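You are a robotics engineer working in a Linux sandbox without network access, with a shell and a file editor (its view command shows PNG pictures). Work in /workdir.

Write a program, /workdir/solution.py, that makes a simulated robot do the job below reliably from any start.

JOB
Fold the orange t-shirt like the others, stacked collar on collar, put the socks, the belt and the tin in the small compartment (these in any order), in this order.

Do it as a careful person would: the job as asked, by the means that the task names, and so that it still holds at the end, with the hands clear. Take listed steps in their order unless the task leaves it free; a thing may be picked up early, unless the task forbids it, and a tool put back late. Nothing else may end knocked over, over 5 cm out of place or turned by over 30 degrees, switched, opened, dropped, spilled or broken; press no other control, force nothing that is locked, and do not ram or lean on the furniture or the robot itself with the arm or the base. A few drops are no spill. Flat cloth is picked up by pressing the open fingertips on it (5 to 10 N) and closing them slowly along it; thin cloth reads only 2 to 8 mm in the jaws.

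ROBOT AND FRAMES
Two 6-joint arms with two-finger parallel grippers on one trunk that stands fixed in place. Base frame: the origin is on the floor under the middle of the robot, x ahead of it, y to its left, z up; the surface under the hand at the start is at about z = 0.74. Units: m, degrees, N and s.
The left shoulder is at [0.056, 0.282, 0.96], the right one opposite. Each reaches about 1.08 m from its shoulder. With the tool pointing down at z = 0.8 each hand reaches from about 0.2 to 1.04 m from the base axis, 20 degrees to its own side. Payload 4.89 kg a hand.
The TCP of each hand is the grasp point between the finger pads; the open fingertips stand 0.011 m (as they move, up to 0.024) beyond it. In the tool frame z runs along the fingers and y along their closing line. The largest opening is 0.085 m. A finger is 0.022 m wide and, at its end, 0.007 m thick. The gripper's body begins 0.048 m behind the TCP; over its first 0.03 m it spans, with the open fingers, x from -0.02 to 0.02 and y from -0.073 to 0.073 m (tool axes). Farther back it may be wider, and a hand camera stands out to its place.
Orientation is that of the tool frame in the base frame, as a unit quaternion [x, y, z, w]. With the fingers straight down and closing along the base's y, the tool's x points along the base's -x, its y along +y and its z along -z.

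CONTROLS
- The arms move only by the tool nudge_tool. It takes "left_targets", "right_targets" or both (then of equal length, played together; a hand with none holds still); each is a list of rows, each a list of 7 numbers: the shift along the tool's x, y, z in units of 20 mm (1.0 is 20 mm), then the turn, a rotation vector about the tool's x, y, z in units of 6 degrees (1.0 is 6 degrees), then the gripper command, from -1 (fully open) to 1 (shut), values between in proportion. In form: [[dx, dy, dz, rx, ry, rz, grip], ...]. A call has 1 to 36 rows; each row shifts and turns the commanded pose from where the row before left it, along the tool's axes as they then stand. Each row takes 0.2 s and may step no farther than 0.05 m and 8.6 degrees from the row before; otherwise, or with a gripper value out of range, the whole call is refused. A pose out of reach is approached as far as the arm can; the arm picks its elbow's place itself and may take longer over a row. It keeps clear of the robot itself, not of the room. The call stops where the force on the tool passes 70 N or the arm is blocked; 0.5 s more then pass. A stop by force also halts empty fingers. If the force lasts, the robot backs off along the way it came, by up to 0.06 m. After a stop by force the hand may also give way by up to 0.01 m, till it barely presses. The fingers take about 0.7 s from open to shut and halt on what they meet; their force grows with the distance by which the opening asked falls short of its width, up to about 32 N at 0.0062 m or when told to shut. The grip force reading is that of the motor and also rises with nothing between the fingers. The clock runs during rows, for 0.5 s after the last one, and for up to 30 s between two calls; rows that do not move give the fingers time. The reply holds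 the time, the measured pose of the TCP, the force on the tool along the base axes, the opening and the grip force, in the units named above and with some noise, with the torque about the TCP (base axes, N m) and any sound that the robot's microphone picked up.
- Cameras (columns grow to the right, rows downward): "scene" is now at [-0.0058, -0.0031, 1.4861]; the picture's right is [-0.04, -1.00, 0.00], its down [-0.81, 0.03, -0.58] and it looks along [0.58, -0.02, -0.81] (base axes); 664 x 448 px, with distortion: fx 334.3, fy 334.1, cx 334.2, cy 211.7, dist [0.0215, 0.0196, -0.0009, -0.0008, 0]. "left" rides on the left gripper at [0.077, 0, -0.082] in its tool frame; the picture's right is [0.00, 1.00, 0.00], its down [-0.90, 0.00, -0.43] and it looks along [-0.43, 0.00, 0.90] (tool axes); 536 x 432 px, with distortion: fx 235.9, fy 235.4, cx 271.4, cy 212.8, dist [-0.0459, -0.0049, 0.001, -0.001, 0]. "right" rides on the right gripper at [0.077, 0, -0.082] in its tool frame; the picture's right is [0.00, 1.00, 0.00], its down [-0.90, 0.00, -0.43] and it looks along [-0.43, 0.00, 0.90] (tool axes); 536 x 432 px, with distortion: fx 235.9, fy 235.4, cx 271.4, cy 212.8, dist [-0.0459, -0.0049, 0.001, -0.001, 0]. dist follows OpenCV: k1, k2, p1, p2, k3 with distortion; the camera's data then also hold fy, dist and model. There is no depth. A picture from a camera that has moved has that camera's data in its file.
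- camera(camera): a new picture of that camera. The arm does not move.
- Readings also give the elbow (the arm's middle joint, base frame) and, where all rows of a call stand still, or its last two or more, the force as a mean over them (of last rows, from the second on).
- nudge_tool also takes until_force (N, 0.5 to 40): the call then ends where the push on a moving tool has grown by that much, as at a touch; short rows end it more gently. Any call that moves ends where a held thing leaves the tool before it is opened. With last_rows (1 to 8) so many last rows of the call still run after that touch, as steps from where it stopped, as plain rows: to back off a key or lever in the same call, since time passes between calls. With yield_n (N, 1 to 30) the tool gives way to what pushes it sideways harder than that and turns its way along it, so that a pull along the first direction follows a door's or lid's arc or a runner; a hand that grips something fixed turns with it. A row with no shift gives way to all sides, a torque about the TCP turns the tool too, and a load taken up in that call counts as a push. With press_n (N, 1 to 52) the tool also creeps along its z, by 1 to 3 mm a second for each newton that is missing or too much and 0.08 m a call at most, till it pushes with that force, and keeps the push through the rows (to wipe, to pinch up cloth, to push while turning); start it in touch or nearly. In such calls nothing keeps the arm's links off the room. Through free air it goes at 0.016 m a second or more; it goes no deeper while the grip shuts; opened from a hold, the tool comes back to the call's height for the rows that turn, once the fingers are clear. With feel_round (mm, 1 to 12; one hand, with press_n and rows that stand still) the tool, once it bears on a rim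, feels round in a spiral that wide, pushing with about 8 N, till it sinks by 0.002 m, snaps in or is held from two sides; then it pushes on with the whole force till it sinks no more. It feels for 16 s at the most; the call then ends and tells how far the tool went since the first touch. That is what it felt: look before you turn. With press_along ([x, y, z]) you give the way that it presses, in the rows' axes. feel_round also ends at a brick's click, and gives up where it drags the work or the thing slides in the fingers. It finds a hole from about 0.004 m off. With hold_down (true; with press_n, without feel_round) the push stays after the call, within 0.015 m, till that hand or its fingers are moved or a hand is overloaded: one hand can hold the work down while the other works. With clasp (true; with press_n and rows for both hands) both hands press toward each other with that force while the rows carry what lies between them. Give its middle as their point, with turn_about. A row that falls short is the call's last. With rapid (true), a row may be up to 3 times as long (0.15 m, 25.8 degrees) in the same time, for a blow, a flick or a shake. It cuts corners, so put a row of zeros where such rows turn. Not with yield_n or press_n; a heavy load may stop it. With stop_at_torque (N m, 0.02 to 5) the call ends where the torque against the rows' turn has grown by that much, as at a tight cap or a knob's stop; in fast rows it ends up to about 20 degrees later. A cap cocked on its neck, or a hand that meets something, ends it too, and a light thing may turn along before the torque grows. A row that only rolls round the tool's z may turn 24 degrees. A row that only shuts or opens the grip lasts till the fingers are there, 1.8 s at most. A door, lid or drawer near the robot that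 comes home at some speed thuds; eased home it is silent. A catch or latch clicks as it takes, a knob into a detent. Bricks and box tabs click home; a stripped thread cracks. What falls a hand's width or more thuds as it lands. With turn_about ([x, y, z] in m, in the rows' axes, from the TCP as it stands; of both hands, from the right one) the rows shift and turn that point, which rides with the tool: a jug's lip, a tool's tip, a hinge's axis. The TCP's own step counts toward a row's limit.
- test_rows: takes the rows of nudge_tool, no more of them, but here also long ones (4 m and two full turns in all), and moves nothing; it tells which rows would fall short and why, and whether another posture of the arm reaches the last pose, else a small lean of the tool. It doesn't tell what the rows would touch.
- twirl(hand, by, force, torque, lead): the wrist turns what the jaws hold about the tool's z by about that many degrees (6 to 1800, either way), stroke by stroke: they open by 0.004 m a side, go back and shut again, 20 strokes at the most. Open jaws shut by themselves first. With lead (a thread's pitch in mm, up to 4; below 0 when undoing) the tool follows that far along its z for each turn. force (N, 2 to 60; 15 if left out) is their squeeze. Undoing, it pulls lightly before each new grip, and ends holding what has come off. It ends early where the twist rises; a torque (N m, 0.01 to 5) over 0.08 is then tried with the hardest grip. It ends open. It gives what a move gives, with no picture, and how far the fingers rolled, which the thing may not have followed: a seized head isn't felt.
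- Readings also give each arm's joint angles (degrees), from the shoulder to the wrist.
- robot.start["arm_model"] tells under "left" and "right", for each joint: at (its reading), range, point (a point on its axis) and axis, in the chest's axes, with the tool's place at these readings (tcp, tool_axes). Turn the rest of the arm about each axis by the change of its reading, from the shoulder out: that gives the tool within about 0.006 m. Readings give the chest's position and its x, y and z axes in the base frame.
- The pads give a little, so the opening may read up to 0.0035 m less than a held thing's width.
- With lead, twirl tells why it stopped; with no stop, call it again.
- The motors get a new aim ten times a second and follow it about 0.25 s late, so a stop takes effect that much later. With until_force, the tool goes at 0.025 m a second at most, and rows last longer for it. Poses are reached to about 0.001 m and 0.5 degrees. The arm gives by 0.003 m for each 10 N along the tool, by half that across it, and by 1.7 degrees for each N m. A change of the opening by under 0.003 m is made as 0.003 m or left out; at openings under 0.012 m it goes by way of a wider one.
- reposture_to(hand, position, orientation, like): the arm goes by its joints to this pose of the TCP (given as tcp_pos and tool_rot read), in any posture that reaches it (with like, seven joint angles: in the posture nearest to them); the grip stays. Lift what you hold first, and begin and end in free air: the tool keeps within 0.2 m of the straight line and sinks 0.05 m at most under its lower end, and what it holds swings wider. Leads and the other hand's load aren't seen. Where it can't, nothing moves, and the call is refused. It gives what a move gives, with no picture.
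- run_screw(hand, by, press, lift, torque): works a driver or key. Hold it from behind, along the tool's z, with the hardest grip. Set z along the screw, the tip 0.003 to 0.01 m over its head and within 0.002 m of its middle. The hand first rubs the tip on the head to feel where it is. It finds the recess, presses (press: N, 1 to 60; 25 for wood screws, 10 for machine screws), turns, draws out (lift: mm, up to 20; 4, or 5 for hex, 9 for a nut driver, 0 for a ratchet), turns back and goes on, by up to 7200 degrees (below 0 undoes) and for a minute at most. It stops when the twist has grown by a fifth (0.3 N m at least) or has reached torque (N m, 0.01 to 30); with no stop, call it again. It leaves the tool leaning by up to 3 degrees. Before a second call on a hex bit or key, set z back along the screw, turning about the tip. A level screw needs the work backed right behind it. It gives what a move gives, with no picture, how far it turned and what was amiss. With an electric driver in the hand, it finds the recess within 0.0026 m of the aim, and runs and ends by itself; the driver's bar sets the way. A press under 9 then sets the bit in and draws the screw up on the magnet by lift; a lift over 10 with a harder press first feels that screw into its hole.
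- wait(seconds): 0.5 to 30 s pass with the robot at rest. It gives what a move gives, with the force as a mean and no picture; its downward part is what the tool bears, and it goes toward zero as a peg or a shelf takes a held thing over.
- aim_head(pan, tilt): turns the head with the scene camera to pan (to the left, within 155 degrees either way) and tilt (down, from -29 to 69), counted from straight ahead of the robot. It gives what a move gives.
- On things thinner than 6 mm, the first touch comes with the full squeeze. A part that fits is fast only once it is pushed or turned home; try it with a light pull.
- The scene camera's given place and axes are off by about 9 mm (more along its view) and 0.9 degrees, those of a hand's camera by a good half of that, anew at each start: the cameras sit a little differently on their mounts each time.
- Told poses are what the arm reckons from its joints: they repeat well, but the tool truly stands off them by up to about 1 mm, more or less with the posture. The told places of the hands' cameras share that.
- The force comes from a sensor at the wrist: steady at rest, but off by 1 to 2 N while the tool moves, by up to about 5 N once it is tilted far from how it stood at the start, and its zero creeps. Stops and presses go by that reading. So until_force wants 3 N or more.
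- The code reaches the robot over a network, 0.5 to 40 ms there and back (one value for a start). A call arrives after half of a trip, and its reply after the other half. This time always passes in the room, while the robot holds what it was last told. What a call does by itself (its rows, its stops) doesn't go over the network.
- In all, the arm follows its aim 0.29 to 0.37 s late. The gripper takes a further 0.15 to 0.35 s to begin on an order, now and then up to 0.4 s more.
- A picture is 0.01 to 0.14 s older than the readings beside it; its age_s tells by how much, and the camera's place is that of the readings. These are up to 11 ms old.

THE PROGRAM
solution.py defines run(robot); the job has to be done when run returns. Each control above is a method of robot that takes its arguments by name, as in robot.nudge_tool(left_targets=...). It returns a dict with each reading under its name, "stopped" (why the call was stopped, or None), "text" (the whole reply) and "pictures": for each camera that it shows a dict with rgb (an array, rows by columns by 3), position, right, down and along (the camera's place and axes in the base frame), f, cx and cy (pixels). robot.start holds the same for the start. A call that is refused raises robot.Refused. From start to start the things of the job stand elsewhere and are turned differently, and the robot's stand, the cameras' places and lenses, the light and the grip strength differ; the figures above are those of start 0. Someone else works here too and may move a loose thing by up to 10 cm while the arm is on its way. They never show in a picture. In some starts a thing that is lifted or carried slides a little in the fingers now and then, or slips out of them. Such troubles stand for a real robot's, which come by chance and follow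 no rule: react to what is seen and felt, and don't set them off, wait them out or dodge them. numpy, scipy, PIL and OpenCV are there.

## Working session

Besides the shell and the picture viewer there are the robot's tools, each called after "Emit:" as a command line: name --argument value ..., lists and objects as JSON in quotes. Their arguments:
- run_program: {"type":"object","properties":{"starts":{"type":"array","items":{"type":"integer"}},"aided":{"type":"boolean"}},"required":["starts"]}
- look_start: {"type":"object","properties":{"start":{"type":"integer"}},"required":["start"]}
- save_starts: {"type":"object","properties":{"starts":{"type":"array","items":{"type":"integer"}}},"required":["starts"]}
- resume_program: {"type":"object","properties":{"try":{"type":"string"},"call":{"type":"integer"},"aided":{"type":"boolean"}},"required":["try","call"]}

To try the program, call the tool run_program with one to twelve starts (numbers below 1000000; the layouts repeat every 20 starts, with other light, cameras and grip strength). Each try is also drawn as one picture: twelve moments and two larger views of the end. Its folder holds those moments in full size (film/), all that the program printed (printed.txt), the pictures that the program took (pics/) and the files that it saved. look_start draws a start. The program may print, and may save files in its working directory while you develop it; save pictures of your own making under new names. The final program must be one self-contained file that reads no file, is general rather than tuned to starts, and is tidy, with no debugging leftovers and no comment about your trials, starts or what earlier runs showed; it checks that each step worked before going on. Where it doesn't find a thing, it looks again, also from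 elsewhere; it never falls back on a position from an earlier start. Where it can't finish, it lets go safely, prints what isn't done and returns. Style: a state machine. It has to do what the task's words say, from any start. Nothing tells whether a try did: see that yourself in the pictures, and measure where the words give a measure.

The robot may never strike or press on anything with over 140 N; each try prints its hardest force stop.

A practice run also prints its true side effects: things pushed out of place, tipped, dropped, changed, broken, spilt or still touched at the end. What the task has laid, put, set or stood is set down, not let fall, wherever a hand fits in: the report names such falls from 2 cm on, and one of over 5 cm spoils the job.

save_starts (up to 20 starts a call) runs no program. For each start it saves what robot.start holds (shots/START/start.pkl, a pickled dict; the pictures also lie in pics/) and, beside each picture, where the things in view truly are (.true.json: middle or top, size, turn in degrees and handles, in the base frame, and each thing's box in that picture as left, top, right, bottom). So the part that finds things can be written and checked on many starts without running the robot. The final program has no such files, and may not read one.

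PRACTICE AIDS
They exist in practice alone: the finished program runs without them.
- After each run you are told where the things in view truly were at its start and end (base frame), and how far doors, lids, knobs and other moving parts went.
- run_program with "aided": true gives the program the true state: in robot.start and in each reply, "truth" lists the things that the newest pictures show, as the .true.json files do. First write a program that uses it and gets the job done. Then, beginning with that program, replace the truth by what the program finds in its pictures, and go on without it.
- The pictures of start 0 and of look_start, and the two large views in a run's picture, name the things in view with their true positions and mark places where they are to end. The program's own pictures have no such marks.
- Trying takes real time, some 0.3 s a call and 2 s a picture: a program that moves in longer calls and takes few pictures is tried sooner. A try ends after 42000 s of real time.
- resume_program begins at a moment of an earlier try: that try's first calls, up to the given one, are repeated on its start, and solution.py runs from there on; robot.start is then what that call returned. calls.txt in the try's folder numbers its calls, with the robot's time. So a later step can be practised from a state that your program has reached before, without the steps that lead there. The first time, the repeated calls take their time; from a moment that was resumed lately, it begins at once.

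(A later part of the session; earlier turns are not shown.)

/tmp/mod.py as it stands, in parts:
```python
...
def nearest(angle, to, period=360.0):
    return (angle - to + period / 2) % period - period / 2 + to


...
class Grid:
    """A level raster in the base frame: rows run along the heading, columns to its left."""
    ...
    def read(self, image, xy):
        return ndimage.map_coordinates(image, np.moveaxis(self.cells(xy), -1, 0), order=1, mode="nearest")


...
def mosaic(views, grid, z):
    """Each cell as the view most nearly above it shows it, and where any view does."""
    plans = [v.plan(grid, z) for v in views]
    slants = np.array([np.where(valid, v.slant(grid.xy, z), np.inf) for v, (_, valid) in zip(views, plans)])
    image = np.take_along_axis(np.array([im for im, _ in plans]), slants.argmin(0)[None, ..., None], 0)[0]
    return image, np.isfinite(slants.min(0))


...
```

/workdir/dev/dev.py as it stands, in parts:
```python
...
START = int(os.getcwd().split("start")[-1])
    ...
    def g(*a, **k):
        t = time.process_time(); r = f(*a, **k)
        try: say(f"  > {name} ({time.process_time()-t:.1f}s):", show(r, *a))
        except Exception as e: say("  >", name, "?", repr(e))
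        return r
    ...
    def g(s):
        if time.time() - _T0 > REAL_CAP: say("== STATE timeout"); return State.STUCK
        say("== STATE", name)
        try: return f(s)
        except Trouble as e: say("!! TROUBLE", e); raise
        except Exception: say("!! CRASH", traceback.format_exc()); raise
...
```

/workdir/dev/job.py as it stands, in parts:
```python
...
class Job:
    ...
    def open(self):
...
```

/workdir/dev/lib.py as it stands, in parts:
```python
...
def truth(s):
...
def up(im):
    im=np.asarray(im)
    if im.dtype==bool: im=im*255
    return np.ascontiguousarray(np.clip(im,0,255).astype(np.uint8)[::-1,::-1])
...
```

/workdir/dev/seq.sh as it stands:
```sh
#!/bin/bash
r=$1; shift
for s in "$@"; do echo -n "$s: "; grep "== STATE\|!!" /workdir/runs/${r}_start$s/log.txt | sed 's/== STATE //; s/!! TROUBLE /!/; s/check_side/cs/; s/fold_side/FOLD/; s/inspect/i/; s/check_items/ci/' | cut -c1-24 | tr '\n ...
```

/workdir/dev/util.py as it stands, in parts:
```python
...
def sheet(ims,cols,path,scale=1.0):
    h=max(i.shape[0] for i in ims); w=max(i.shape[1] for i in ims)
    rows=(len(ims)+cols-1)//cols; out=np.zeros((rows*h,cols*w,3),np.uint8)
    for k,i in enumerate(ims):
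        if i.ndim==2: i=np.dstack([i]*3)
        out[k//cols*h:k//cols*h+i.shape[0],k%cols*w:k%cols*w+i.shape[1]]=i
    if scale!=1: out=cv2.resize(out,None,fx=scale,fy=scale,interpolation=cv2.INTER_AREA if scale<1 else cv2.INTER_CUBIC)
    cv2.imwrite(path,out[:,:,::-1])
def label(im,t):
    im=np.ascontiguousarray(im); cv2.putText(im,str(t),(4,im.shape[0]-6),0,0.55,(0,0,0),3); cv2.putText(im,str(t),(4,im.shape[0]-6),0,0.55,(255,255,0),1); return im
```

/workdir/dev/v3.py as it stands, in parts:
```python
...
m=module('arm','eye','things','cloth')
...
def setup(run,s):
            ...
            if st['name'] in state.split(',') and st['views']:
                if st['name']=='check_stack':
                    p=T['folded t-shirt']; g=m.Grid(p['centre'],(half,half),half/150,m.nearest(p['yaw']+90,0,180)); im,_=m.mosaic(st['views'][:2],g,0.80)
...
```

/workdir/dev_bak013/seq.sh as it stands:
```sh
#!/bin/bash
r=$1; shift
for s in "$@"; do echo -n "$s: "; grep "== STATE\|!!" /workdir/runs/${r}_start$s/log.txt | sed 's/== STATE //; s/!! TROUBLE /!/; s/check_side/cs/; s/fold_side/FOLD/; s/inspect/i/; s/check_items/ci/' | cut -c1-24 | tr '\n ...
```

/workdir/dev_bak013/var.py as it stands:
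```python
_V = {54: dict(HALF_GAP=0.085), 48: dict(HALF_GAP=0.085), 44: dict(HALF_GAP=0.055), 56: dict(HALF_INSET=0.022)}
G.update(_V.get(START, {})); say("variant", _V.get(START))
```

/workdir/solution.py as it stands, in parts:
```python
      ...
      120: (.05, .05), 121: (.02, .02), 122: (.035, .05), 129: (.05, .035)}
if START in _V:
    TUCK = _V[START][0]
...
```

Emit:
run_program --starts '[112,113,114,115,116,117,118,119,120,121,122,129]'

```text
start 112: the program ran to its end; ended at 193 s after 96 calls; force stops 0; side effects: none; picture: runs/016_start112/film.png
truly, at the start (base frame, m): orange t-shirt middle [0.426, 0.026, 0.774], its own corners (two of the hem, then the upper outer ends) [[0.506, 0.034, 0.742], [0.434, 0.022, 0.741], [0.377, 0.123, 0.741], [0.481, -0.05, 0.741]], the middle of its top edge [0.339, 0.05, 0.748], 20% lying open; socks middle [0.678, 0.413, 0.759], turned -104.0 degrees; small compartment top [0.537, 0.368, 0.744], turned -91.0 degrees; belt middle [0.661, 0.341, 0.756], turned -104.0 degrees; tin middle [0.644, 0.269, 0.754], turned -104.0 degrees; pressing basket middle [0.529, -0.315, 0.79], turned -15.0 degrees; folded t-shirt middle [0.364, 0.371, 0.775], turned -91.0 degrees; gift box middle [0.402, 0.371, 0.758], turned -91.0 degrees; extras tray middle [0.661, 0.341, 0.744], turned -104.0 degrees; folded t-shirt middle [0.366, 0.37, 0.754], turned -92.0 degrees
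truly, at the end (base frame, m): orange t-shirt middle [0.33, 0.372, 0.798], its own corners (two of the hem, then the upper outer ends) [[0.421, 0.383, 0.792], [0.416, 0.337, 0.797], [0.38, 0.425, 0.803], [0.348, 0.429, 0.809]], the middle of its top edge [0.436, 0.362, 0.787], 26% lying open; socks middle [0.678, 0.413, 0.759], turned -104.0 degrees; small compartment top [0.542, 0.37, 0.744], turned -91.0 degrees; belt middle [0.661, 0.341, 0.756], turned -104.0 degrees; tin middle [0.644, 0.269, 0.754], turned -104.0 degrees; pressing basket middle [0.529, -0.315, 0.79], turned -15.0 degrees; folded t-shirt middle [0.375, 0.369, 0.775], turned -92.0 degrees; gift box middle [0.406, 0.372, 0.758], turned -91.0 degrees; folded t-shirt middle [0.377, 0.368, 0.754], turned -93.0 degrees; extras tray middle [0.661, 0.341, 0.744], turned -104.0 degrees
Not done: the shirt does not lie neatly folded on the pile; not in the small compartment: the socks; not in the small compartment: the belt; not in the small compartment: the tin.

start 113: the program ran to its end; ended at 196 s after 96 calls; force stops 0; side effects: none; picture: runs/016_start113/film.png
truly, at the start (base frame, m): orange t-shirt middle [0.576, 0.026, 0.774], its own corners (two of the hem, then the upper outer ends) [[0.656, 0.034, 0.742], [0.584, 0.022, 0.741], [0.527, 0.123, 0.741], [0.631, -0.05, 0.741]], the middle of its top edge [0.489, 0.05, 0.748], 20% lying open; socks middle [0.736, 0.233, 0.759], turned 0.0 degrees; small compartment top [0.708, 0.478, 0.744], turned -81.0 degrees; belt middle [0.81, 0.233, 0.756], turned 0.0 degrees; tin middle [0.884, 0.232, 0.754], turned 0.0 degrees; folded t-shirt middle [0.537, 0.449, 0.775], turned -80.0 degrees; gift box middle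 [0.575, 0.456, 0.758], turned -81.0 degrees; folded t-shirt middle [0.541, 0.456, 0.754], turned -82.0 degrees; extras tray middle [0.81, 0.233, 0.744], turned 0.0 degrees
truly, at the end (base frame, m): orange t-shirt middle [0.536, 0.448, 0.801], its own corners (two of the hem, then the upper outer ends) [[0.627, 0.486, 0.793], [0.625, 0.44, 0.793], [0.583, 0.496, 0.811], [0.561, 0.454, 0.816]], the middle of its top edge [0.637, 0.452, 0.792], 25% lying open; socks middle [0.736, 0.233, 0.759], turned 0.0 degrees; small compartment top [0.713, 0.478, 0.744], turned -81.0 degrees; belt middle [0.81, 0.233, 0.756], turned 0.0 degrees; tin middle [0.884, 0.232, 0.754], turned 0.0 degrees; folded t-shirt middle [0.543, 0.45, 0.775], turned -81.0 degrees; folded t-shirt middle [0.546, 0.457, 0.754], turned -82.0 degrees; gift box middle [0.579, 0.457, 0.758], turned -81.0 degrees
Not done: not in the small compartment: the socks; not in the small compartment: the belt; not in the small compartment: the tin.

start 114: the program ran to its end; ended at 197 s after 96 calls; force stops 0; side effects: none; picture: runs/016_start114/film.png
truly, at the start (base frame, m): orange t-shirt middle [0.476, -0.074, 0.774], its own corners (two of the hem, then the upper outer ends) [[0.556, -0.066, 0.742], [0.484, -0.078, 0.741], [0.427, 0.023, 0.741], [0.531, -0.15, 0.741]], the middle of its top edge [0.388, -0.05, 0.748], 20% lying open; socks middle [0.726, 0.346, 0.759], turned -81.0 degrees; small compartment top [0.6, 0.328, 0.744], turned -94.0 degrees; belt middle [0.738, 0.273, 0.756], turned -81.0 degrees; tin middle [0.749, 0.2, 0.754], turned -81.0 degrees; pressing basket middle [0.749, -0.396, 0.79], turned -18.0 degrees; folded t-shirt middle [0.427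, 0.34, 0.775], turned -94.0 degrees; gift box middle [0.465, 0.338, 0.758], turned -94.0 degrees; folded t-shirt middle [0.429, 0.337, 0.754], turned -95.0 degrees; extras tray middle [0.737, 0.273, 0.744], turned -81.0 degrees
truly, at the end (base frame, m): orange t-shirt middle [0.439, 0.338, 0.801], its own corners (two of the hem, then the upper outer ends) [[0.534, 0.4, 0.79], [0.501, 0.254, 0.787], [0.51, 0.319, 0.793], [0.482, 0.346, 0.819]], the middle of its top edge [0.541, 0.321, 0.787], 31% lying open; socks middle [0.726, 0.346, 0.759], turned -81.0 degrees; small compartment top [0.605, 0.328, 0.744], turned -94.0 degrees; belt middle [0.738, 0.273, 0.756], turned -81.0 degrees; tin middle [0.749, 0.2, 0.754], turned -81.0 degrees; folded t-shirt middle [0.44, 0.339, 0.775], turned -95.0 degrees; folded t-shirt middle [0.442, 0.336, 0.754], turned -96.0 degrees; gift box middle [0.47, 0.338, 0.758], turned -94.0 degrees; pressing basket middle [0.749, -0.396, 0.79], turned -18.0 degrees; extras tray middle [0.737, 0.273, 0.744], turned -81.0 degrees
Not done: the shirt does not lie neatly folded on the pile; not in the small compartment: the socks; not in the small compartment: the belt; not in the small compartment: the tin.

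start 115: the program ran to its end; ended at 183 s after 100 calls; force stops 0; side effects: none; picture: runs/016_start115/film.png
truly, at the start (base frame, m): orange t-shirt middle [0.426, 0.076, 0.774], its own corners (two of the hem, then the upper outer ends) [[0.506, 0.084, 0.742], [0.434, 0.073, 0.741], [0.377, 0.174, 0.741], [0.481, 0.0, 0.741]], the middle of its top edge [0.339, 0.1, 0.748], 20% lying open; socks middle [0.737, 0.464, 0.759], turned -114.0 degrees; small compartment top [0.548, 0.527, 0.744], turned -82.0 degrees; belt middle [0.707, 0.396, 0.756], turned -114.0 degrees; tin middle [0.677, 0.329, 0.754], turned -114.0 degrees; folded t-shirt middle [0.376, 0.502, 0.775], turned -82.0 degrees; gift box middle [0.414, 0.508, 0.758], turned -82.0 degrees; folded t-shirt middle [0.38, 0.509, 0.754], turned -83.0 degrees; extras tray middle [0.707, 0.396, 0.744], turned -114.0 degrees; pressing basket middle [0.723, -0.287, 0.79], turned -13.0 degrees
truly, at the end (base frame, m): orange t-shirt middle [0.345, 0.497, 0.797], its own corners (two of the hem, then the upper outer ends) [[0.433, 0.525, 0.796], [0.418, 0.467, 0.794], [0.408, 0.546, 0.806], [0.375, 0.519, 0.814]], the middle of its top edge [0.452, 0.503, 0.787], 25% lying open; socks middle [0.737, 0.464, 0.759], turned -114.0 degrees; small compartment top [0.55, 0.528, 0.744], turned -82.0 degrees; belt middle [0.707, 0.396, 0.756], turned -114.0 degrees; tin middle [0.677, 0.329, 0.754], turned -114.0 degrees; folded t-shirt middle [0.398, 0.502, 0.775], turned -84.0 degrees; folded t-shirt middle [0.39, 0.512, 0.754], turned -82.0 degrees; gift box middle [0.416, 0.509, 0.758], turned -82.0 degrees; pressing basket middle [0.723, -0.287, 0.79], turned -13.0 degrees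; extras tray middle [0.707, 0.396, 0.744], turned -114.0 degrees
Not done: the shirt does not lie neatly folded on the pile; not in the small compartment: the socks; not in the small compartment: the belt; not in the small compartment: the tin.

start 116: the program ran to its end; ended at 179 s after 96 calls; force stops 0; side effects: none; picture: runs/016_start116/film.png
truly, at the start (base frame, m): orange t-shirt middle [0.434, -0.056, 0.774], its own corners (two of the hem, then the upper outer ends) [[0.354, -0.064, 0.742], [0.426, -0.053, 0.741], [0.483, -0.154, 0.741], [0.379, 0.02, 0.741]], the middle of its top edge [0.521, -0.08, 0.748], 19% lying open; socks middle [0.725, 0.052, 0.759], turned 102.0 degrees; small compartment top [0.548, 0.256, 0.744], turned -77.0 degrees; belt middle [0.709, 0.125, 0.756], turned 102.0 degrees; tin middle [0.695, 0.197, 0.754], turned 102.0 degrees; extras tray middle [0.71, 0.125, 0.744], turned 102.0 degrees; gift box middle [0.416, 0.225, 0.758], turned -77.0 degrees; folded t-shirt middle [0.379, 0.215, 0.775], turned -76.0 degrees; pressing basket middle [0.703, -0.426, 0.79], turned -8.0 degrees; folded t-shirt middle [0.382, 0.222, 0.754], turned -77.0 degrees
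truly, at the end (base frame, m): orange t-shirt middle [0.389, 0.216, 0.801], its own corners (two of the hem, then the upper outer ends) [[0.459, 0.302, 0.79], [0.462, 0.166, 0.804], [0.455, 0.252, 0.792], [0.438, 0.268, 0.802]], the middle of its top edge [0.503, 0.228, 0.787], 28% lying open; socks middle [0.725, 0.052, 0.759], turned 102.0 degrees; small compartment top [0.56, 0.259, 0.744], turned -77.0 degrees; belt middle [0.709, 0.125, 0.756], turned 102.0 degrees; tin middle [0.695, 0.197, 0.754], turned 102.0 degrees; folded t-shirt middle [0.392, 0.218, 0.775], turned -76.0 degrees; gift box middle [0.428, 0.228, 0.758], turned -77.0 degrees; folded t-shirt middle [0.395, 0.224, 0.754], turned -77.0 degrees; pressing basket middle [0.703, -0.426, 0.79], turned -8.0 degrees
Not done: not in the small compartment: the socks; not in the small compartment: the belt; not in the small compartment: the tin.

start 117: the program ran to its end; ended at 219 s after 109 calls; force stops 0; side effects: none; picture: runs/016_start117/film.png
truly, at the start (base frame, m): orange t-shirt middle [0.526, -0.074, 0.774], its own corners (two of the hem, then the upper outer ends) [[0.606, -0.066, 0.742], [0.534, -0.078, 0.741], [0.477, 0.023, 0.741], [0.581, -0.15, 0.741]], the middle of its top edge [0.438, -0.05, 0.748], 20% lying open; socks middle [0.848, 0.244, 0.759], turned -125.0 degrees; small compartment top [0.644, 0.303, 0.744], turned -89.0 degrees; belt middle [0.807, 0.183, 0.756], turned -125.0 degrees; tin middle [0.764, 0.122, 0.754], turned -125.0 degrees; pressing basket middle [0.667, -0.37, 0.79], turned 8.0 degrees; folded t-shirt middle [0.471, 0.297, 0.775], turned -88.0 degrees; gift box middle [0.509, 0.299, 0.758], turned -89.0 degrees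; folded t-shirt middle [0.475, 0.299, 0.754], turned -89.0 degrees; extras tray middle [0.806, 0.183, 0.744], turned -125.0 degrees
truly, at the end (base frame, m): orange t-shirt middle [0.448, 0.29, 0.801], its own corners (two of the hem, then the upper outer ends) [[0.532, 0.312, 0.792], [0.505, 0.276, 0.8], [0.501, 0.241, 0.817], [0.486, 0.248, 0.826]], the middle of its top edge [0.554, 0.296, 0.787], 26% lying open; socks middle [0.848, 0.244, 0.759], turned -125.0 degrees; small compartment top [0.644, 0.303, 0.744], turned -89.0 degrees; belt middle [0.807, 0.183, 0.756], turned -125.0 degrees; tin middle [0.764, 0.122, 0.754], turned -125.0 degrees; folded t-shirt middle [0.484, 0.299, 0.775], turned -88.0 degrees; folded t-shirt middle [0.475, 0.299, 0.754], turned -89.0 degrees; gift box middle [0.509, 0.299, 0.758], turned -89.0 degrees; pressing basket middle [0.667, -0.37, 0.79], turned 8.0 degrees
Not done: not in the small compartment: the socks; not in the small compartment: the belt; not in the small compartment: the tin.

start 118: the program ran to its end; ended at 210 s after 98 calls; force stops 0; side effects: none; picture: runs/016_start118/film.png
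truly, at the start (base frame, m): orange t-shirt middle [0.484, -0.007, 0.774], its own corners (two of the hem, then the upper outer ends) [[0.404, -0.014, 0.742], [0.476, -0.003, 0.741], [0.533, -0.104, 0.741], [0.429, 0.069, 0.741]], the middle of its top edge [0.571, -0.03, 0.748], 19% lying open; socks middle [0.724, 0.315, 0.759], turned -63.0 degrees; small compartment top [0.581, 0.258, 0.744], turned -89.0 degrees; belt middle [0.757, 0.249, 0.756], turned -63.0 degrees; tin middle [0.79, 0.182, 0.754], turned -63.0 degrees; pressing basket middle [0.62, -0.355, 0.79], turned -18.0 degrees; folded t-shirt middle [0.407, 0.254, 0.775], turned -89.0 degrees; gift box middle [0.445, 0.255, 0.758], turned -89.0 degrees; folded t-shirt middle [0.411, 0.255, 0.754], turned -90.0 degrees; extras tray middle [0.757, 0.249, 0.744], turned -63.0 degrees
truly, at the end (base frame, m): orange t-shirt middle [0.41, 0.252, 0.802], its own corners (two of the hem, then the upper outer ends) [[0.473, 0.27, 0.799], [0.485, 0.222, 0.794], [0.481, 0.271, 0.805], [0.472, 0.236, 0.795]], the middle of its top edge [0.502, 0.253, 0.787], 27% lying open; socks middle [0.724, 0.315, 0.759], turned -63.0 degrees; small compartment top [0.583, 0.258, 0.744], turned -89.0 degrees; belt middle [0.757, 0.249, 0.756], turned -63.0 degrees; tin middle [0.79, 0.182, 0.754], turned -63.0 degrees; folded t-shirt middle [0.418, 0.253, 0.775], turned -90.0 degrees; folded t-shirt middle [0.42, 0.253, 0.754], turned -91.0 degrees; gift box middle [0.448, 0.256, 0.758], turned -89.0 degrees; pressing basket middle [0.619, -0.357, 0.79], turned -18.0 degrees
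Not done: the shirt does not lie neatly folded on the pile; not in the small compartment: the socks; not in the small compartment: the belt; not in the small compartment: the tin.

start 119: the program ran to its end; ended at 196 s after 96 calls; force stops 0; side effects: none; picture: runs/016_start119/film.png
truly, at the start (base frame, m): orange t-shirt middle [0.476, -0.074, 0.774], its own corners (two of the hem, then the upper outer ends) [[0.556, -0.066, 0.742], [0.484, -0.078, 0.741], [0.427, 0.023, 0.741], [0.531, -0.15, 0.741]], the middle of its top edge [0.388, -0.05, 0.748], 20% lying open; socks middle [0.71, 0.325, 0.759], turned -92.0 degrees; small compartment top [0.601, 0.313, 0.744], turned -94.0 degrees; belt middle [0.708, 0.251, 0.756], turned -92.0 degrees; tin middle [0.705, 0.177, 0.754], turned -92.0 degrees; extras tray middle [0.708, 0.251, 0.744], turned -92.0 degrees; gift box middle [0.465, 0.321, 0.758], turned -94.0 degrees; folded t-shirt middle [0.427, 0.323, 0.775], turned -93.0 degrees; pressing basket middle [0.603, -0.385, 0.79], turned 3.0 degrees; folded t-shirt middle [0.429, 0.321, 0.754], turned -94.0 degrees
truly, at the end (base frame, m): orange t-shirt middle [0.45, 0.322, 0.799], its own corners (two of the hem, then the upper outer ends) [[0.524, 0.401, 0.789], [0.485, 0.223, 0.774], [0.555, 0.268, 0.782], [0.501, 0.341, 0.804]], the middle of its top edge [0.565, 0.318, 0.778], 32% lying open; socks middle [0.71, 0.325, 0.759], turned -92.0 degrees; small compartment top [0.604, 0.313, 0.744], turned -93.0 degrees; belt middle [0.708, 0.251, 0.756], turned -92.0 degrees; tin middle [0.705, 0.177, 0.754], turned -92.0 degrees; folded t-shirt middle [0.438, 0.323, 0.775], turned -92.0 degrees; folded t-shirt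 middle [0.44, 0.321, 0.754], turned -93.0 degrees; gift box middle [0.469, 0.321, 0.758], turned -93.0 degrees; pressing basket middle [0.603, -0.385, 0.79], turned 3.0 degrees; extras tray middle [0.708, 0.251, 0.744], turned -92.0 degrees
Not done: the shirt does not lie neatly folded on the pile; not in the small compartment: the socks; not in the small compartment: the belt; not in the small compartment: the tin.

start 120: the program ran to its end; ended at 257 s after 125 calls; force stops 0; side effects: none; picture: runs/016_start120/film.png
truly, at the start (base frame, m): orange t-shirt middle [0.434, -0.057, 0.774], its own corners (two of the hem, then the upper outer ends) [[0.354, -0.064, 0.742], [0.426, -0.053, 0.741], [0.483, -0.154, 0.741], [0.379, 0.019, 0.741]], the middle of its top edge [0.521, -0.08, 0.748], 19% lying open; socks middle [0.668, 0.226, 0.759], turned -63.0 degrees; small compartment top [0.546, 0.36, 0.744], turned -83.0 degrees; belt middle [0.702, 0.16, 0.756], turned -63.0 degrees; tin middle [0.735, 0.094, 0.754], turned -63.0 degrees; pressing basket middle [0.685, -0.382, 0.79], turned 19.0 degrees; extras tray middle [0.702, 0.16, 0.744], turned -63.0 degrees; folded t-shirt middle [0.374, 0.34, 0.775], turned -83.0 degrees; gift box middle [0.411, 0.345, 0.758], turned -83.0 degrees; folded t-shirt middle [0.377, 0.345, 0.754], turned -84.0 degrees
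truly, at the end (base frame, m): orange t-shirt middle [0.372, 0.351, 0.804], its own corners (two of the hem, then the upper outer ends) [[0.448, 0.363, 0.792], [0.473, 0.286, 0.795], [0.439, 0.369, 0.808], [0.385, 0.41, 0.823]], the middle of its top edge [0.48, 0.362, 0.81], 25% lying open; socks middle [0.668, 0.226, 0.759], turned -63.0 degrees; small compartment top [0.546, 0.361, 0.744], turned -84.0 degrees; belt middle [0.702, 0.16, 0.756], turned -63.0 degrees; tin middle [0.735, 0.094, 0.754], turned -63.0 degrees; folded t-shirt middle [0.373, 0.34, 0.775], turned -83.0 degrees; gift box middle [0.411, 0.345, 0.758], turned -84.0 degrees; folded t-shirt middle [0.377, 0.346, 0.754], turned -84.0 degrees; pressing basket middle [0.685, -0.382, 0.79], turned 19.0 degrees; extras tray middle [0.702, 0.16, 0.744], turned -63.0 degrees
Not done: not in the small compartment: the socks; not in the small compartment: the belt; not in the small compartment: the tin.

start 121: the program ran to its end; ended at 205 s after 96 calls; force stops 0; side effects: none; picture: runs/016_start121/film.png
truly, at the start (base frame, m): orange t-shirt middle [0.576, 0.026, 0.774], its own corners (two of the hem, then the upper outer ends) [[0.656, 0.034, 0.742], [0.584, 0.023, 0.741], [0.527, 0.124, 0.741], [0.631, -0.05, 0.741]], the middle of its top edge [0.489, 0.05, 0.748], 20% lying open; socks middle [0.839, 0.277, 0.759], turned 93.0 degrees; small compartment top [0.701, 0.28, 0.744], turned -102.0 degrees; belt middle [0.835, 0.35, 0.756], turned 93.0 degrees; tin middle [0.832, 0.424, 0.754], turned 93.0 degrees; folded t-shirt middle [0.531, 0.314, 0.775], turned -101.0 degrees; folded t-shirt middle [0.532, 0.309, 0.754], turned -102.0 degrees; gift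 box middle [0.568, 0.307, 0.758], turned -102.0 degrees; extras tray middle [0.836, 0.351, 0.744], turned 93.0 degrees
truly, at the end (base frame, m): orange t-shirt middle [0.543, 0.318, 0.799], its own corners (two of the hem, then the upper outer ends) [[0.647, 0.354, 0.792], [0.614, 0.256, 0.799], [0.604, 0.317, 0.791], [0.598, 0.35, 0.809]], the middle of its top edge [0.647, 0.282, 0.79], 29% lying open; socks middle [0.839, 0.277, 0.759], turned 93.0 degrees; small compartment top [0.706, 0.278, 0.744], turned -102.0 degrees; belt middle [0.835, 0.35, 0.756], turned 93.0 degrees; tin middle [0.832, 0.424, 0.754], turned 93.0 degrees; folded t-shirt middle [0.541, 0.311, 0.775], turned -102.0 degrees; folded t-shirt middle [0.542, 0.306, 0.754], turned -103.0 degrees; gift box middle [0.573, 0.305, 0.758], turned -102.0 degrees
Not done: not in the small compartment: the socks; not in the small compartment: the belt; not in the small compartment: the tin.

start 122: the program ran to its end; ended at 189 s after 96 calls; force stops 0; side effects: none; picture: runs/016_start122/film.png
truly, at the start (base frame, m): orange t-shirt middle [0.584, -0.057, 0.774], its own corners (two of the hem, then the upper outer ends) [[0.504, -0.065, 0.742], [0.576, -0.053, 0.741], [0.633, -0.154, 0.741], [0.529, 0.019, 0.741]], the middle of its top edge [0.671, -0.08, 0.748], 19% lying open; socks middle [0.835, 0.117, 0.759], turned 87.0 degrees; small compartment top [0.712, 0.336, 0.744], turned -80.0 degrees; belt middle [0.838, 0.191, 0.756], turned 87.0 degrees; tin middle [0.842, 0.264, 0.754], turned 87.0 degrees; folded t-shirt middle [0.541, 0.304, 0.775], turned -79.0 degrees; folded t-shirt middle [0.545, 0.311, 0.754], turned -80.0 degrees; gift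 box middle [0.579, 0.312, 0.758], turned -80.0 degrees; pressing basket middle [0.695, -0.357, 0.79], turned 16.0 degrees; extras tray middle [0.838, 0.191, 0.744], turned 87.0 degrees
truly, at the end (base frame, m): orange t-shirt middle [0.548, 0.302, 0.805], its own corners (two of the hem, then the upper outer ends) [[0.613, 0.354, 0.803], [0.595, 0.244, 0.806], [0.604, 0.337, 0.814], [0.609, 0.294, 0.799]], the middle of its top edge [0.649, 0.312, 0.787], 26% lying open; socks middle [0.835, 0.117, 0.759], turned 87.0 degrees; small compartment top [0.715, 0.337, 0.744], turned -80.0 degrees; belt middle [0.838, 0.191, 0.756], turned 87.0 degrees; tin middle [0.842, 0.264, 0.754], turned 87.0 degrees; folded t-shirt middle [0.551, 0.306, 0.775], turned -79.0 degrees; folded t-shirt middle [0.554, 0.312, 0.754], turned -80.0 degrees; gift box middle [0.582, 0.313, 0.758], turned -80.0 degrees; pressing basket middle [0.695, -0.357, 0.79], turned 16.0 degrees
Not done: not in the small compartment: the socks; not in the small compartment: the belt; not in the small compartment: the tin.

start 129: the program ran to its end; ended at 186 s after 96 calls; force stops 0; side effects: none; picture: runs/016_start129/film.png
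truly, at the start (base frame, m): orange t-shirt middle [0.426, -0.024, 0.774], its own corners (two of the hem, then the upper outer ends) [[0.506, -0.016, 0.742], [0.434, -0.028, 0.741], [0.377, 0.073, 0.741], [0.481, -0.1, 0.741]], the middle of its top edge [0.339, 0.0, 0.748], 20% lying open; socks middle [0.673, 0.376, 0.759], turned -91.0 degrees; small compartment top [0.547, 0.284, 0.744], turned -87.0 degrees; belt middle [0.672, 0.302, 0.756], turned -91.0 degrees; tin middle [0.671, 0.228, 0.754], turned -91.0 degrees; folded t-shirt middle [0.374, 0.275, 0.775], turned -87.0 degrees; gift box middle [0.412, 0.278, 0.758], turned -87.0 degrees; extras tray middle [0.672, 0.302, 0.744], turned -91.0 degrees; folded t-shirt middle [0.378, 0.278, 0.754], turned -88.0 degrees; pressing basket middle [0.675, -0.31, 0.79], turned -26.0 degrees
truly, at the end (base frame, m): orange t-shirt middle [0.374, 0.276, 0.801], its own corners (two of the hem, then the upper outer ends) [[0.478, 0.327, 0.79], [0.439, 0.263, 0.797], [0.428, 0.301, 0.808], [0.408, 0.297, 0.816]], the middle of its top edge [0.473, 0.28, 0.787], 26% lying open; socks middle [0.673, 0.376, 0.759], turned -91.0 degrees; small compartment top [0.547, 0.284, 0.744], turned -87.0 degrees; belt middle [0.672, 0.302, 0.756], turned -91.0 degrees; tin middle [0.671, 0.228, 0.754], turned -91.0 degrees; folded t-shirt middle [0.373, 0.275, 0.775], turned -87.0 degrees; gift box middle [0.411, 0.278, 0.758], turned -87.0 degrees; folded t-shirt middle [0.378, 0.278, 0.754], turned -88.0 degrees; pressing basket middle [0.675, -0.31, 0.79], turned -26.0 degrees; extras tray middle [0.672, 0.302, 0.744], turned -91.0 degrees
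Not done: not in the small compartment: the socks; not in the small compartment: the belt; not in the small compartment: the tin.
```

```bash
cd /workdir/dev; ./seq.sh 016 112 113 114 115 116 117 118 119 120 121 122 129; cat > t32.py <<'E'
from v3 import *
run=sys.argv[1]; nth=int(sys.argv[2]); ims=[]; half=0.16
exec(open('var.py').read().split('if START')[0])
for s in sorted(sys.argv[3:],key=lambda s:_V.get(int(s),(0,0))[nth]):
    S=setup(run,s); C=[x for x in S if x['name']=='check_stack']
    if len(C)<=nth: continue
    st=C[nth]; l=[x for x in st['lines'] if 'check_stack (' in x][0]
    k=[x for x in S if x['name']=='check_side'][-1]; ks=[x for x in k['lines'] if 'check_side (' in x][0]
    print(s,_V.get(int(s)),l.split('size)')[1],ks[ks.index(' L '):ks.index(' max')] if nth==0 else '')
    p=truth(int(s))['folded t-shirt']; yaw=m.nearest(p['yaw']+90,0,180); g=m.Grid(p['centre'],(half,half),half/160,yaw); im,_=m.mosaic(st['views'][1:3],g,0.80)
    im=np.uint8(np.clip(im,0,255)); a=np.int32(g.middle-np.array([0.1145,0.0945])/g.cell); b=np.int32(g.middle+np.array([0.1145,0.0945])/g.cell); cv2.rectangle(im,tuple(a[::-1].tolist()),tuple(b[::-1].tolist()),(0,0,255),1)
    ims.append(label(up(im),f"{s} {_V.get(int(s))}"))
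sheet(ims,4,f'/tmp/{"ab"[nth]}.png')
E
python3 t32.py 016 0 112 113 114 115 116 117 118 119 120 121 122 129; python3 t32.py 016 1 112 113 114 115 116 117 118 119 120 121 122 129
```

```text
112: survey open i spread i FOLD cs FOLD cs stack check_stack restack !a pinch did not hold th check_stack 
113: survey open i spread i FOLD cs FOLD cs stack check_stack restack check_stack 
114: survey open i spread i FOLD cs FOLD cs stack check_stack restack check_stack 
115: survey open i spread i FOLD cs FOLD cs stack check_stack restack !a pinch did not hold th check_stack !an arm fell short check_stack !an arm fell short check_stack 
116: survey open i spread i FOLD cs FOLD cs stack check_stack restack check_stack 
117: survey open i spread i FOLD cs FOLD cs FOLD cs stack check_stack restack !a pinch did not hold th check_stack 
118: survey open i spread i FOLD cs FOLD cs stack check_stack restack check_stack 
119: survey open i spread i FOLD cs FOLD cs stack check_stack restack check_stack 
120: survey open i open i open i spread i FOLD cs FOLD cs stack check_stack restack check_stack 
121: survey open i spread i FOLD cs FOLD cs stack check_stack restack check_stack 
122: survey open i spread i FOLD cs FOLD cs stack check_stack restack check_stack 
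129: survey open i spread i FOLD cs FOLD cs stack check_stack restack check_stack 
112 (0.02, 0.035)  [-0.009  0.     0.004 -0.007  0.013 -0.007]  L [0.081 0.081 0.081 0.08  0.081 0.082 0.079 0.08 ] R [0.079 0.081 0.081 0.081 0.08  0.081 0.08  0.079]
116 (0.02, 0.05)  [-0.012  0.    -0.006 -0.007  0.006 -0.007]  L [0.082 0.082 0.08  0.08  0.08  0.08  0.077 0.078] R [0.076 0.081 0.082 0.081 0.081 0.078 0.078 0.077]
121 (0.02, 0.02)  [-0.007 -0.002 -0.     0.006  0.007  0.007]  L [0.081 0.081 0.081 0.082 0.08  0.08  0.079 0.081] R [0.079 0.079 0.081 0.082 0.082 0.082 0.08  0.078]
113 (0.035, 0.05)  [-0.011  0.002 -0.007 -0.006  0.004 -0.008]  L [0.081 0.08  0.079 0.079 0.08  0.081 0.078 0.08 ] R [0.079 0.079 0.081 0.081 0.08  0.079 0.081 0.08 ]
115 (0.035, 0.035)  [-0.007  0.008  0.006 -0.002  0.013 -0.01 ]  L [0.08  0.081 0.082 0.083 0.083 0.083 0.079 0.08 ] R [0.083 0.08  0.08  0.081 0.083 0.083 0.081 0.079]
117 (0.035, 0.02)  [-0.012 -0.001 -0.008 -0.008  0.004 -0.007]  L [0.08  0.082 0.079 0.079 0.078 0.084 0.085 0.075] R [0.08  0.081 0.081 0.081 0.08  0.08  0.079 0.079]
119 (0.035, 0.0)  [-0.009  0.006  0.    -0.002  0.01  -0.007]  L [0.081 0.081 0.08  0.079 0.08  0.078 0.076 0.078] R [0.084 0.081 0.079 0.079 0.077 0.077 0.077 0.079]
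122 (0.035, 0.05)  [-0.01  -0.002 -0.012 -0.005 -0.002 -0.003]  L [0.074 0.08  0.082 0.082 0.081 0.082 0.079 0.081] R [0.076 0.08  0.08  0.083 0.083 0.082 0.081 0.08 ]
114 (0.05, 0.02)  [-0.012  0.005 -0.002 -0.003  0.01  -0.008]  L [0.08  0.082 0.082 0.081 0.081 0.082 0.079 0.08 ] R [0.08  0.08  0.081 0.081 0.081 0.081 0.082 0.08 ]
118 (0.05, 0.035)  [-0.008 -0.012  0.002 -0.001  0.011  0.01 ]  L [0.077 0.079 0.078 0.078 0.08  0.079 0.076 0.079] R [0.077 0.08  0.078 0.078 0.078 0.077 0.079 0.078]
120 (0.05, 0.05)  [-0.003  0.005  0.011  0.004  0.013 -0.001]  L [0.082 0.084 0.085 0.084 0.084 0.083 0.08  0.079] R [0.081 0.085 0.085 0.085 0.082 0.081 0.081 0.08 ]
129 (0.05, 0.035)  [-0.006  0.002 -0.     0.006  0.006  0.005]  L [0.083 0.083 0.084 0.083 0.082 0.082 0.079 0.079] R [0.079 0.082 0.085 0.084 0.084 0.082 0.081 0.078]
119 (0.035, 0.0)  [ 0.018 -0.027  0.026  0.018  0.008  0.045] 
114 (0.05, 0.02)  [ 0.012 -0.033  0.018  0.021  0.006  0.054] 
117 (0.035, 0.02)  [-0.007 -0.001 -0.014 -0.009 -0.007 -0.008] 
121 (0.02, 0.02)  [ 0.005 -0.008  0.014  0.017  0.009  0.025] 
112 (0.02, 0.035)  [-0.029 -0.001 -0.033 -0.006 -0.003 -0.005] Traceback (most recent call last):
  File "/workdir/dev/t32.py", line 7, in <module>
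    st=C[nth]; l=[x for x in st['lines'] if 'check_stack (' in x][0]
                 ~~~~~~~~~~~~~~~~~~~~~~~~~~~~~~~~~~~~~~~~~~~~~~~~^^^
IndexError: list index out of range
```

View /tmp/a.png

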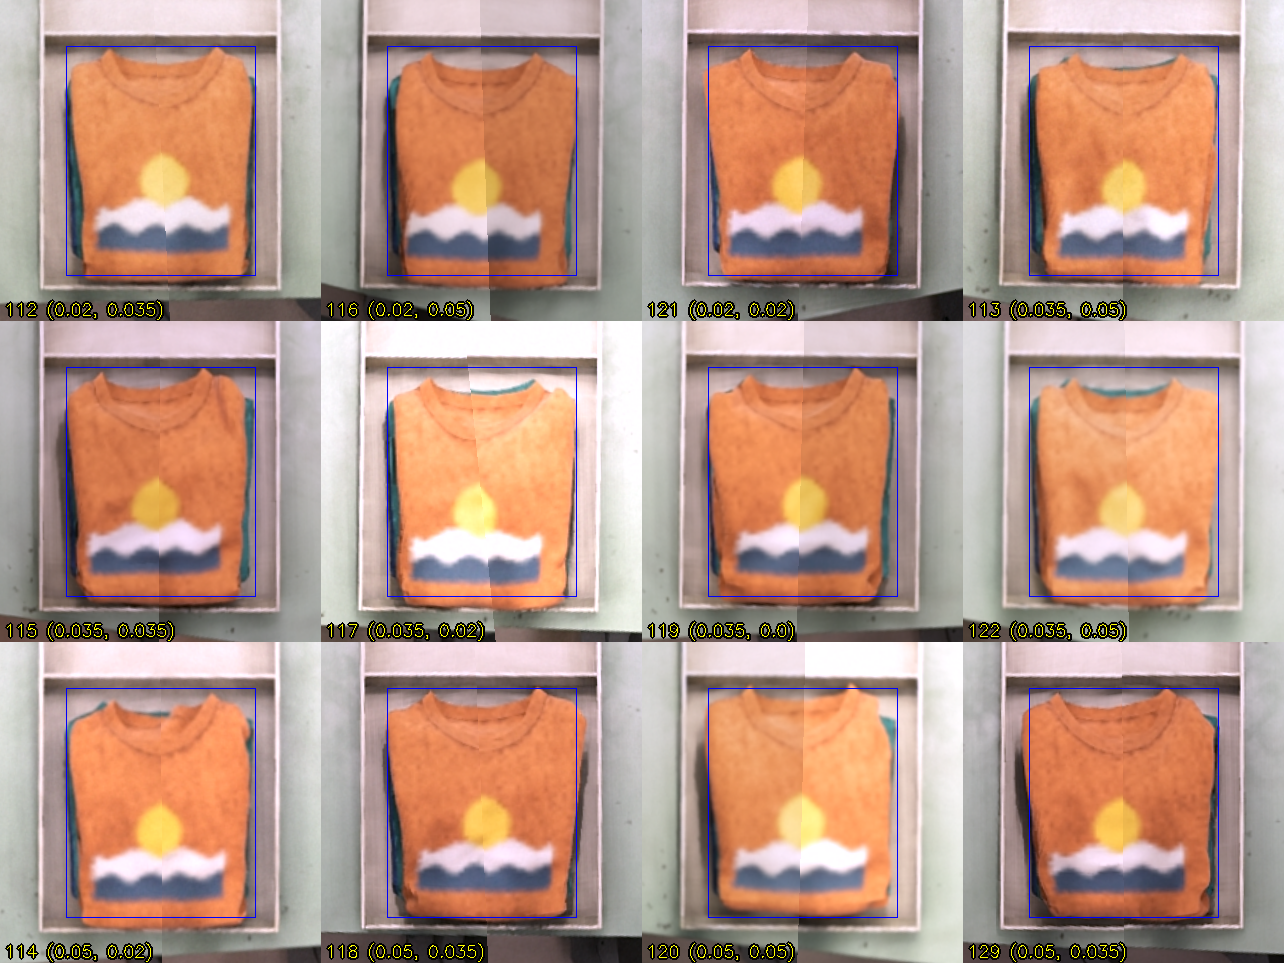

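View /tmp/b.png

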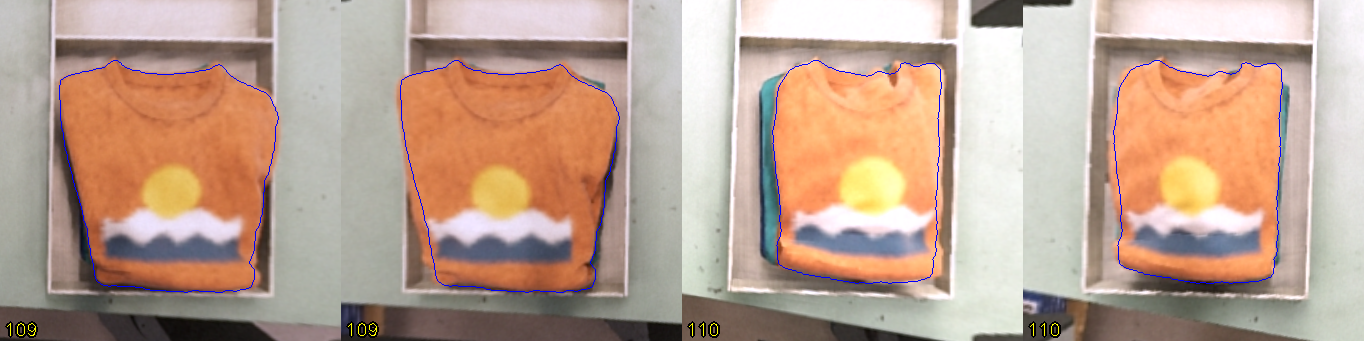

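```bash
cd /workdir/dev; wc -l *.py; cat mkf.sh
```

```text
   168 arm.py
   101 base.py
   140 body.py
    55 bot2.py
   198 cloth.py
    47 common.py
    75 dev.py
    19 e1.py
    37 e2.py
    18 e3.py
   134 e4.py
   152 e5.py
    18 e6.py
    36 e7.py
   197 eye.py
    32 fake.py
    62 fake2.py
   380 job.py
    42 lay.py
    28 lib.py
   251 moves.py
    26 room.py
    17 t10.py
    12 t11.py
    18 t12.py
    28 t13.py
    26 t14.py
    17 t15.py
    13 t16.py
    39 t17.py
    19 t18.py
     5 t19.py
    11 t20.py
     9 t21.py
    19 t22.py
    14 t23.py
    14 t24.py
    20 t25.py
    12 t26.py
    16 t27.py
    28 t28.py
     7 t29.py
    11 t30.py
    19 t31.py
    13 t32.py
     9 t4.py
    22 t5.py
    19 t6.py
    17 t7.py
    32 t8.py
     8 t9.py
   238 things.py
    26 util.py
    16 v1.py
     8 v2.py
    37 v3.py
    23 v4.py
    26 v5.py
    17 var.py
  3101 total
#!/bin/bash
cd /workdir/dev; ./mk.sh arm.py eye.py things.py cloth.py body.py moves.py job.py
```

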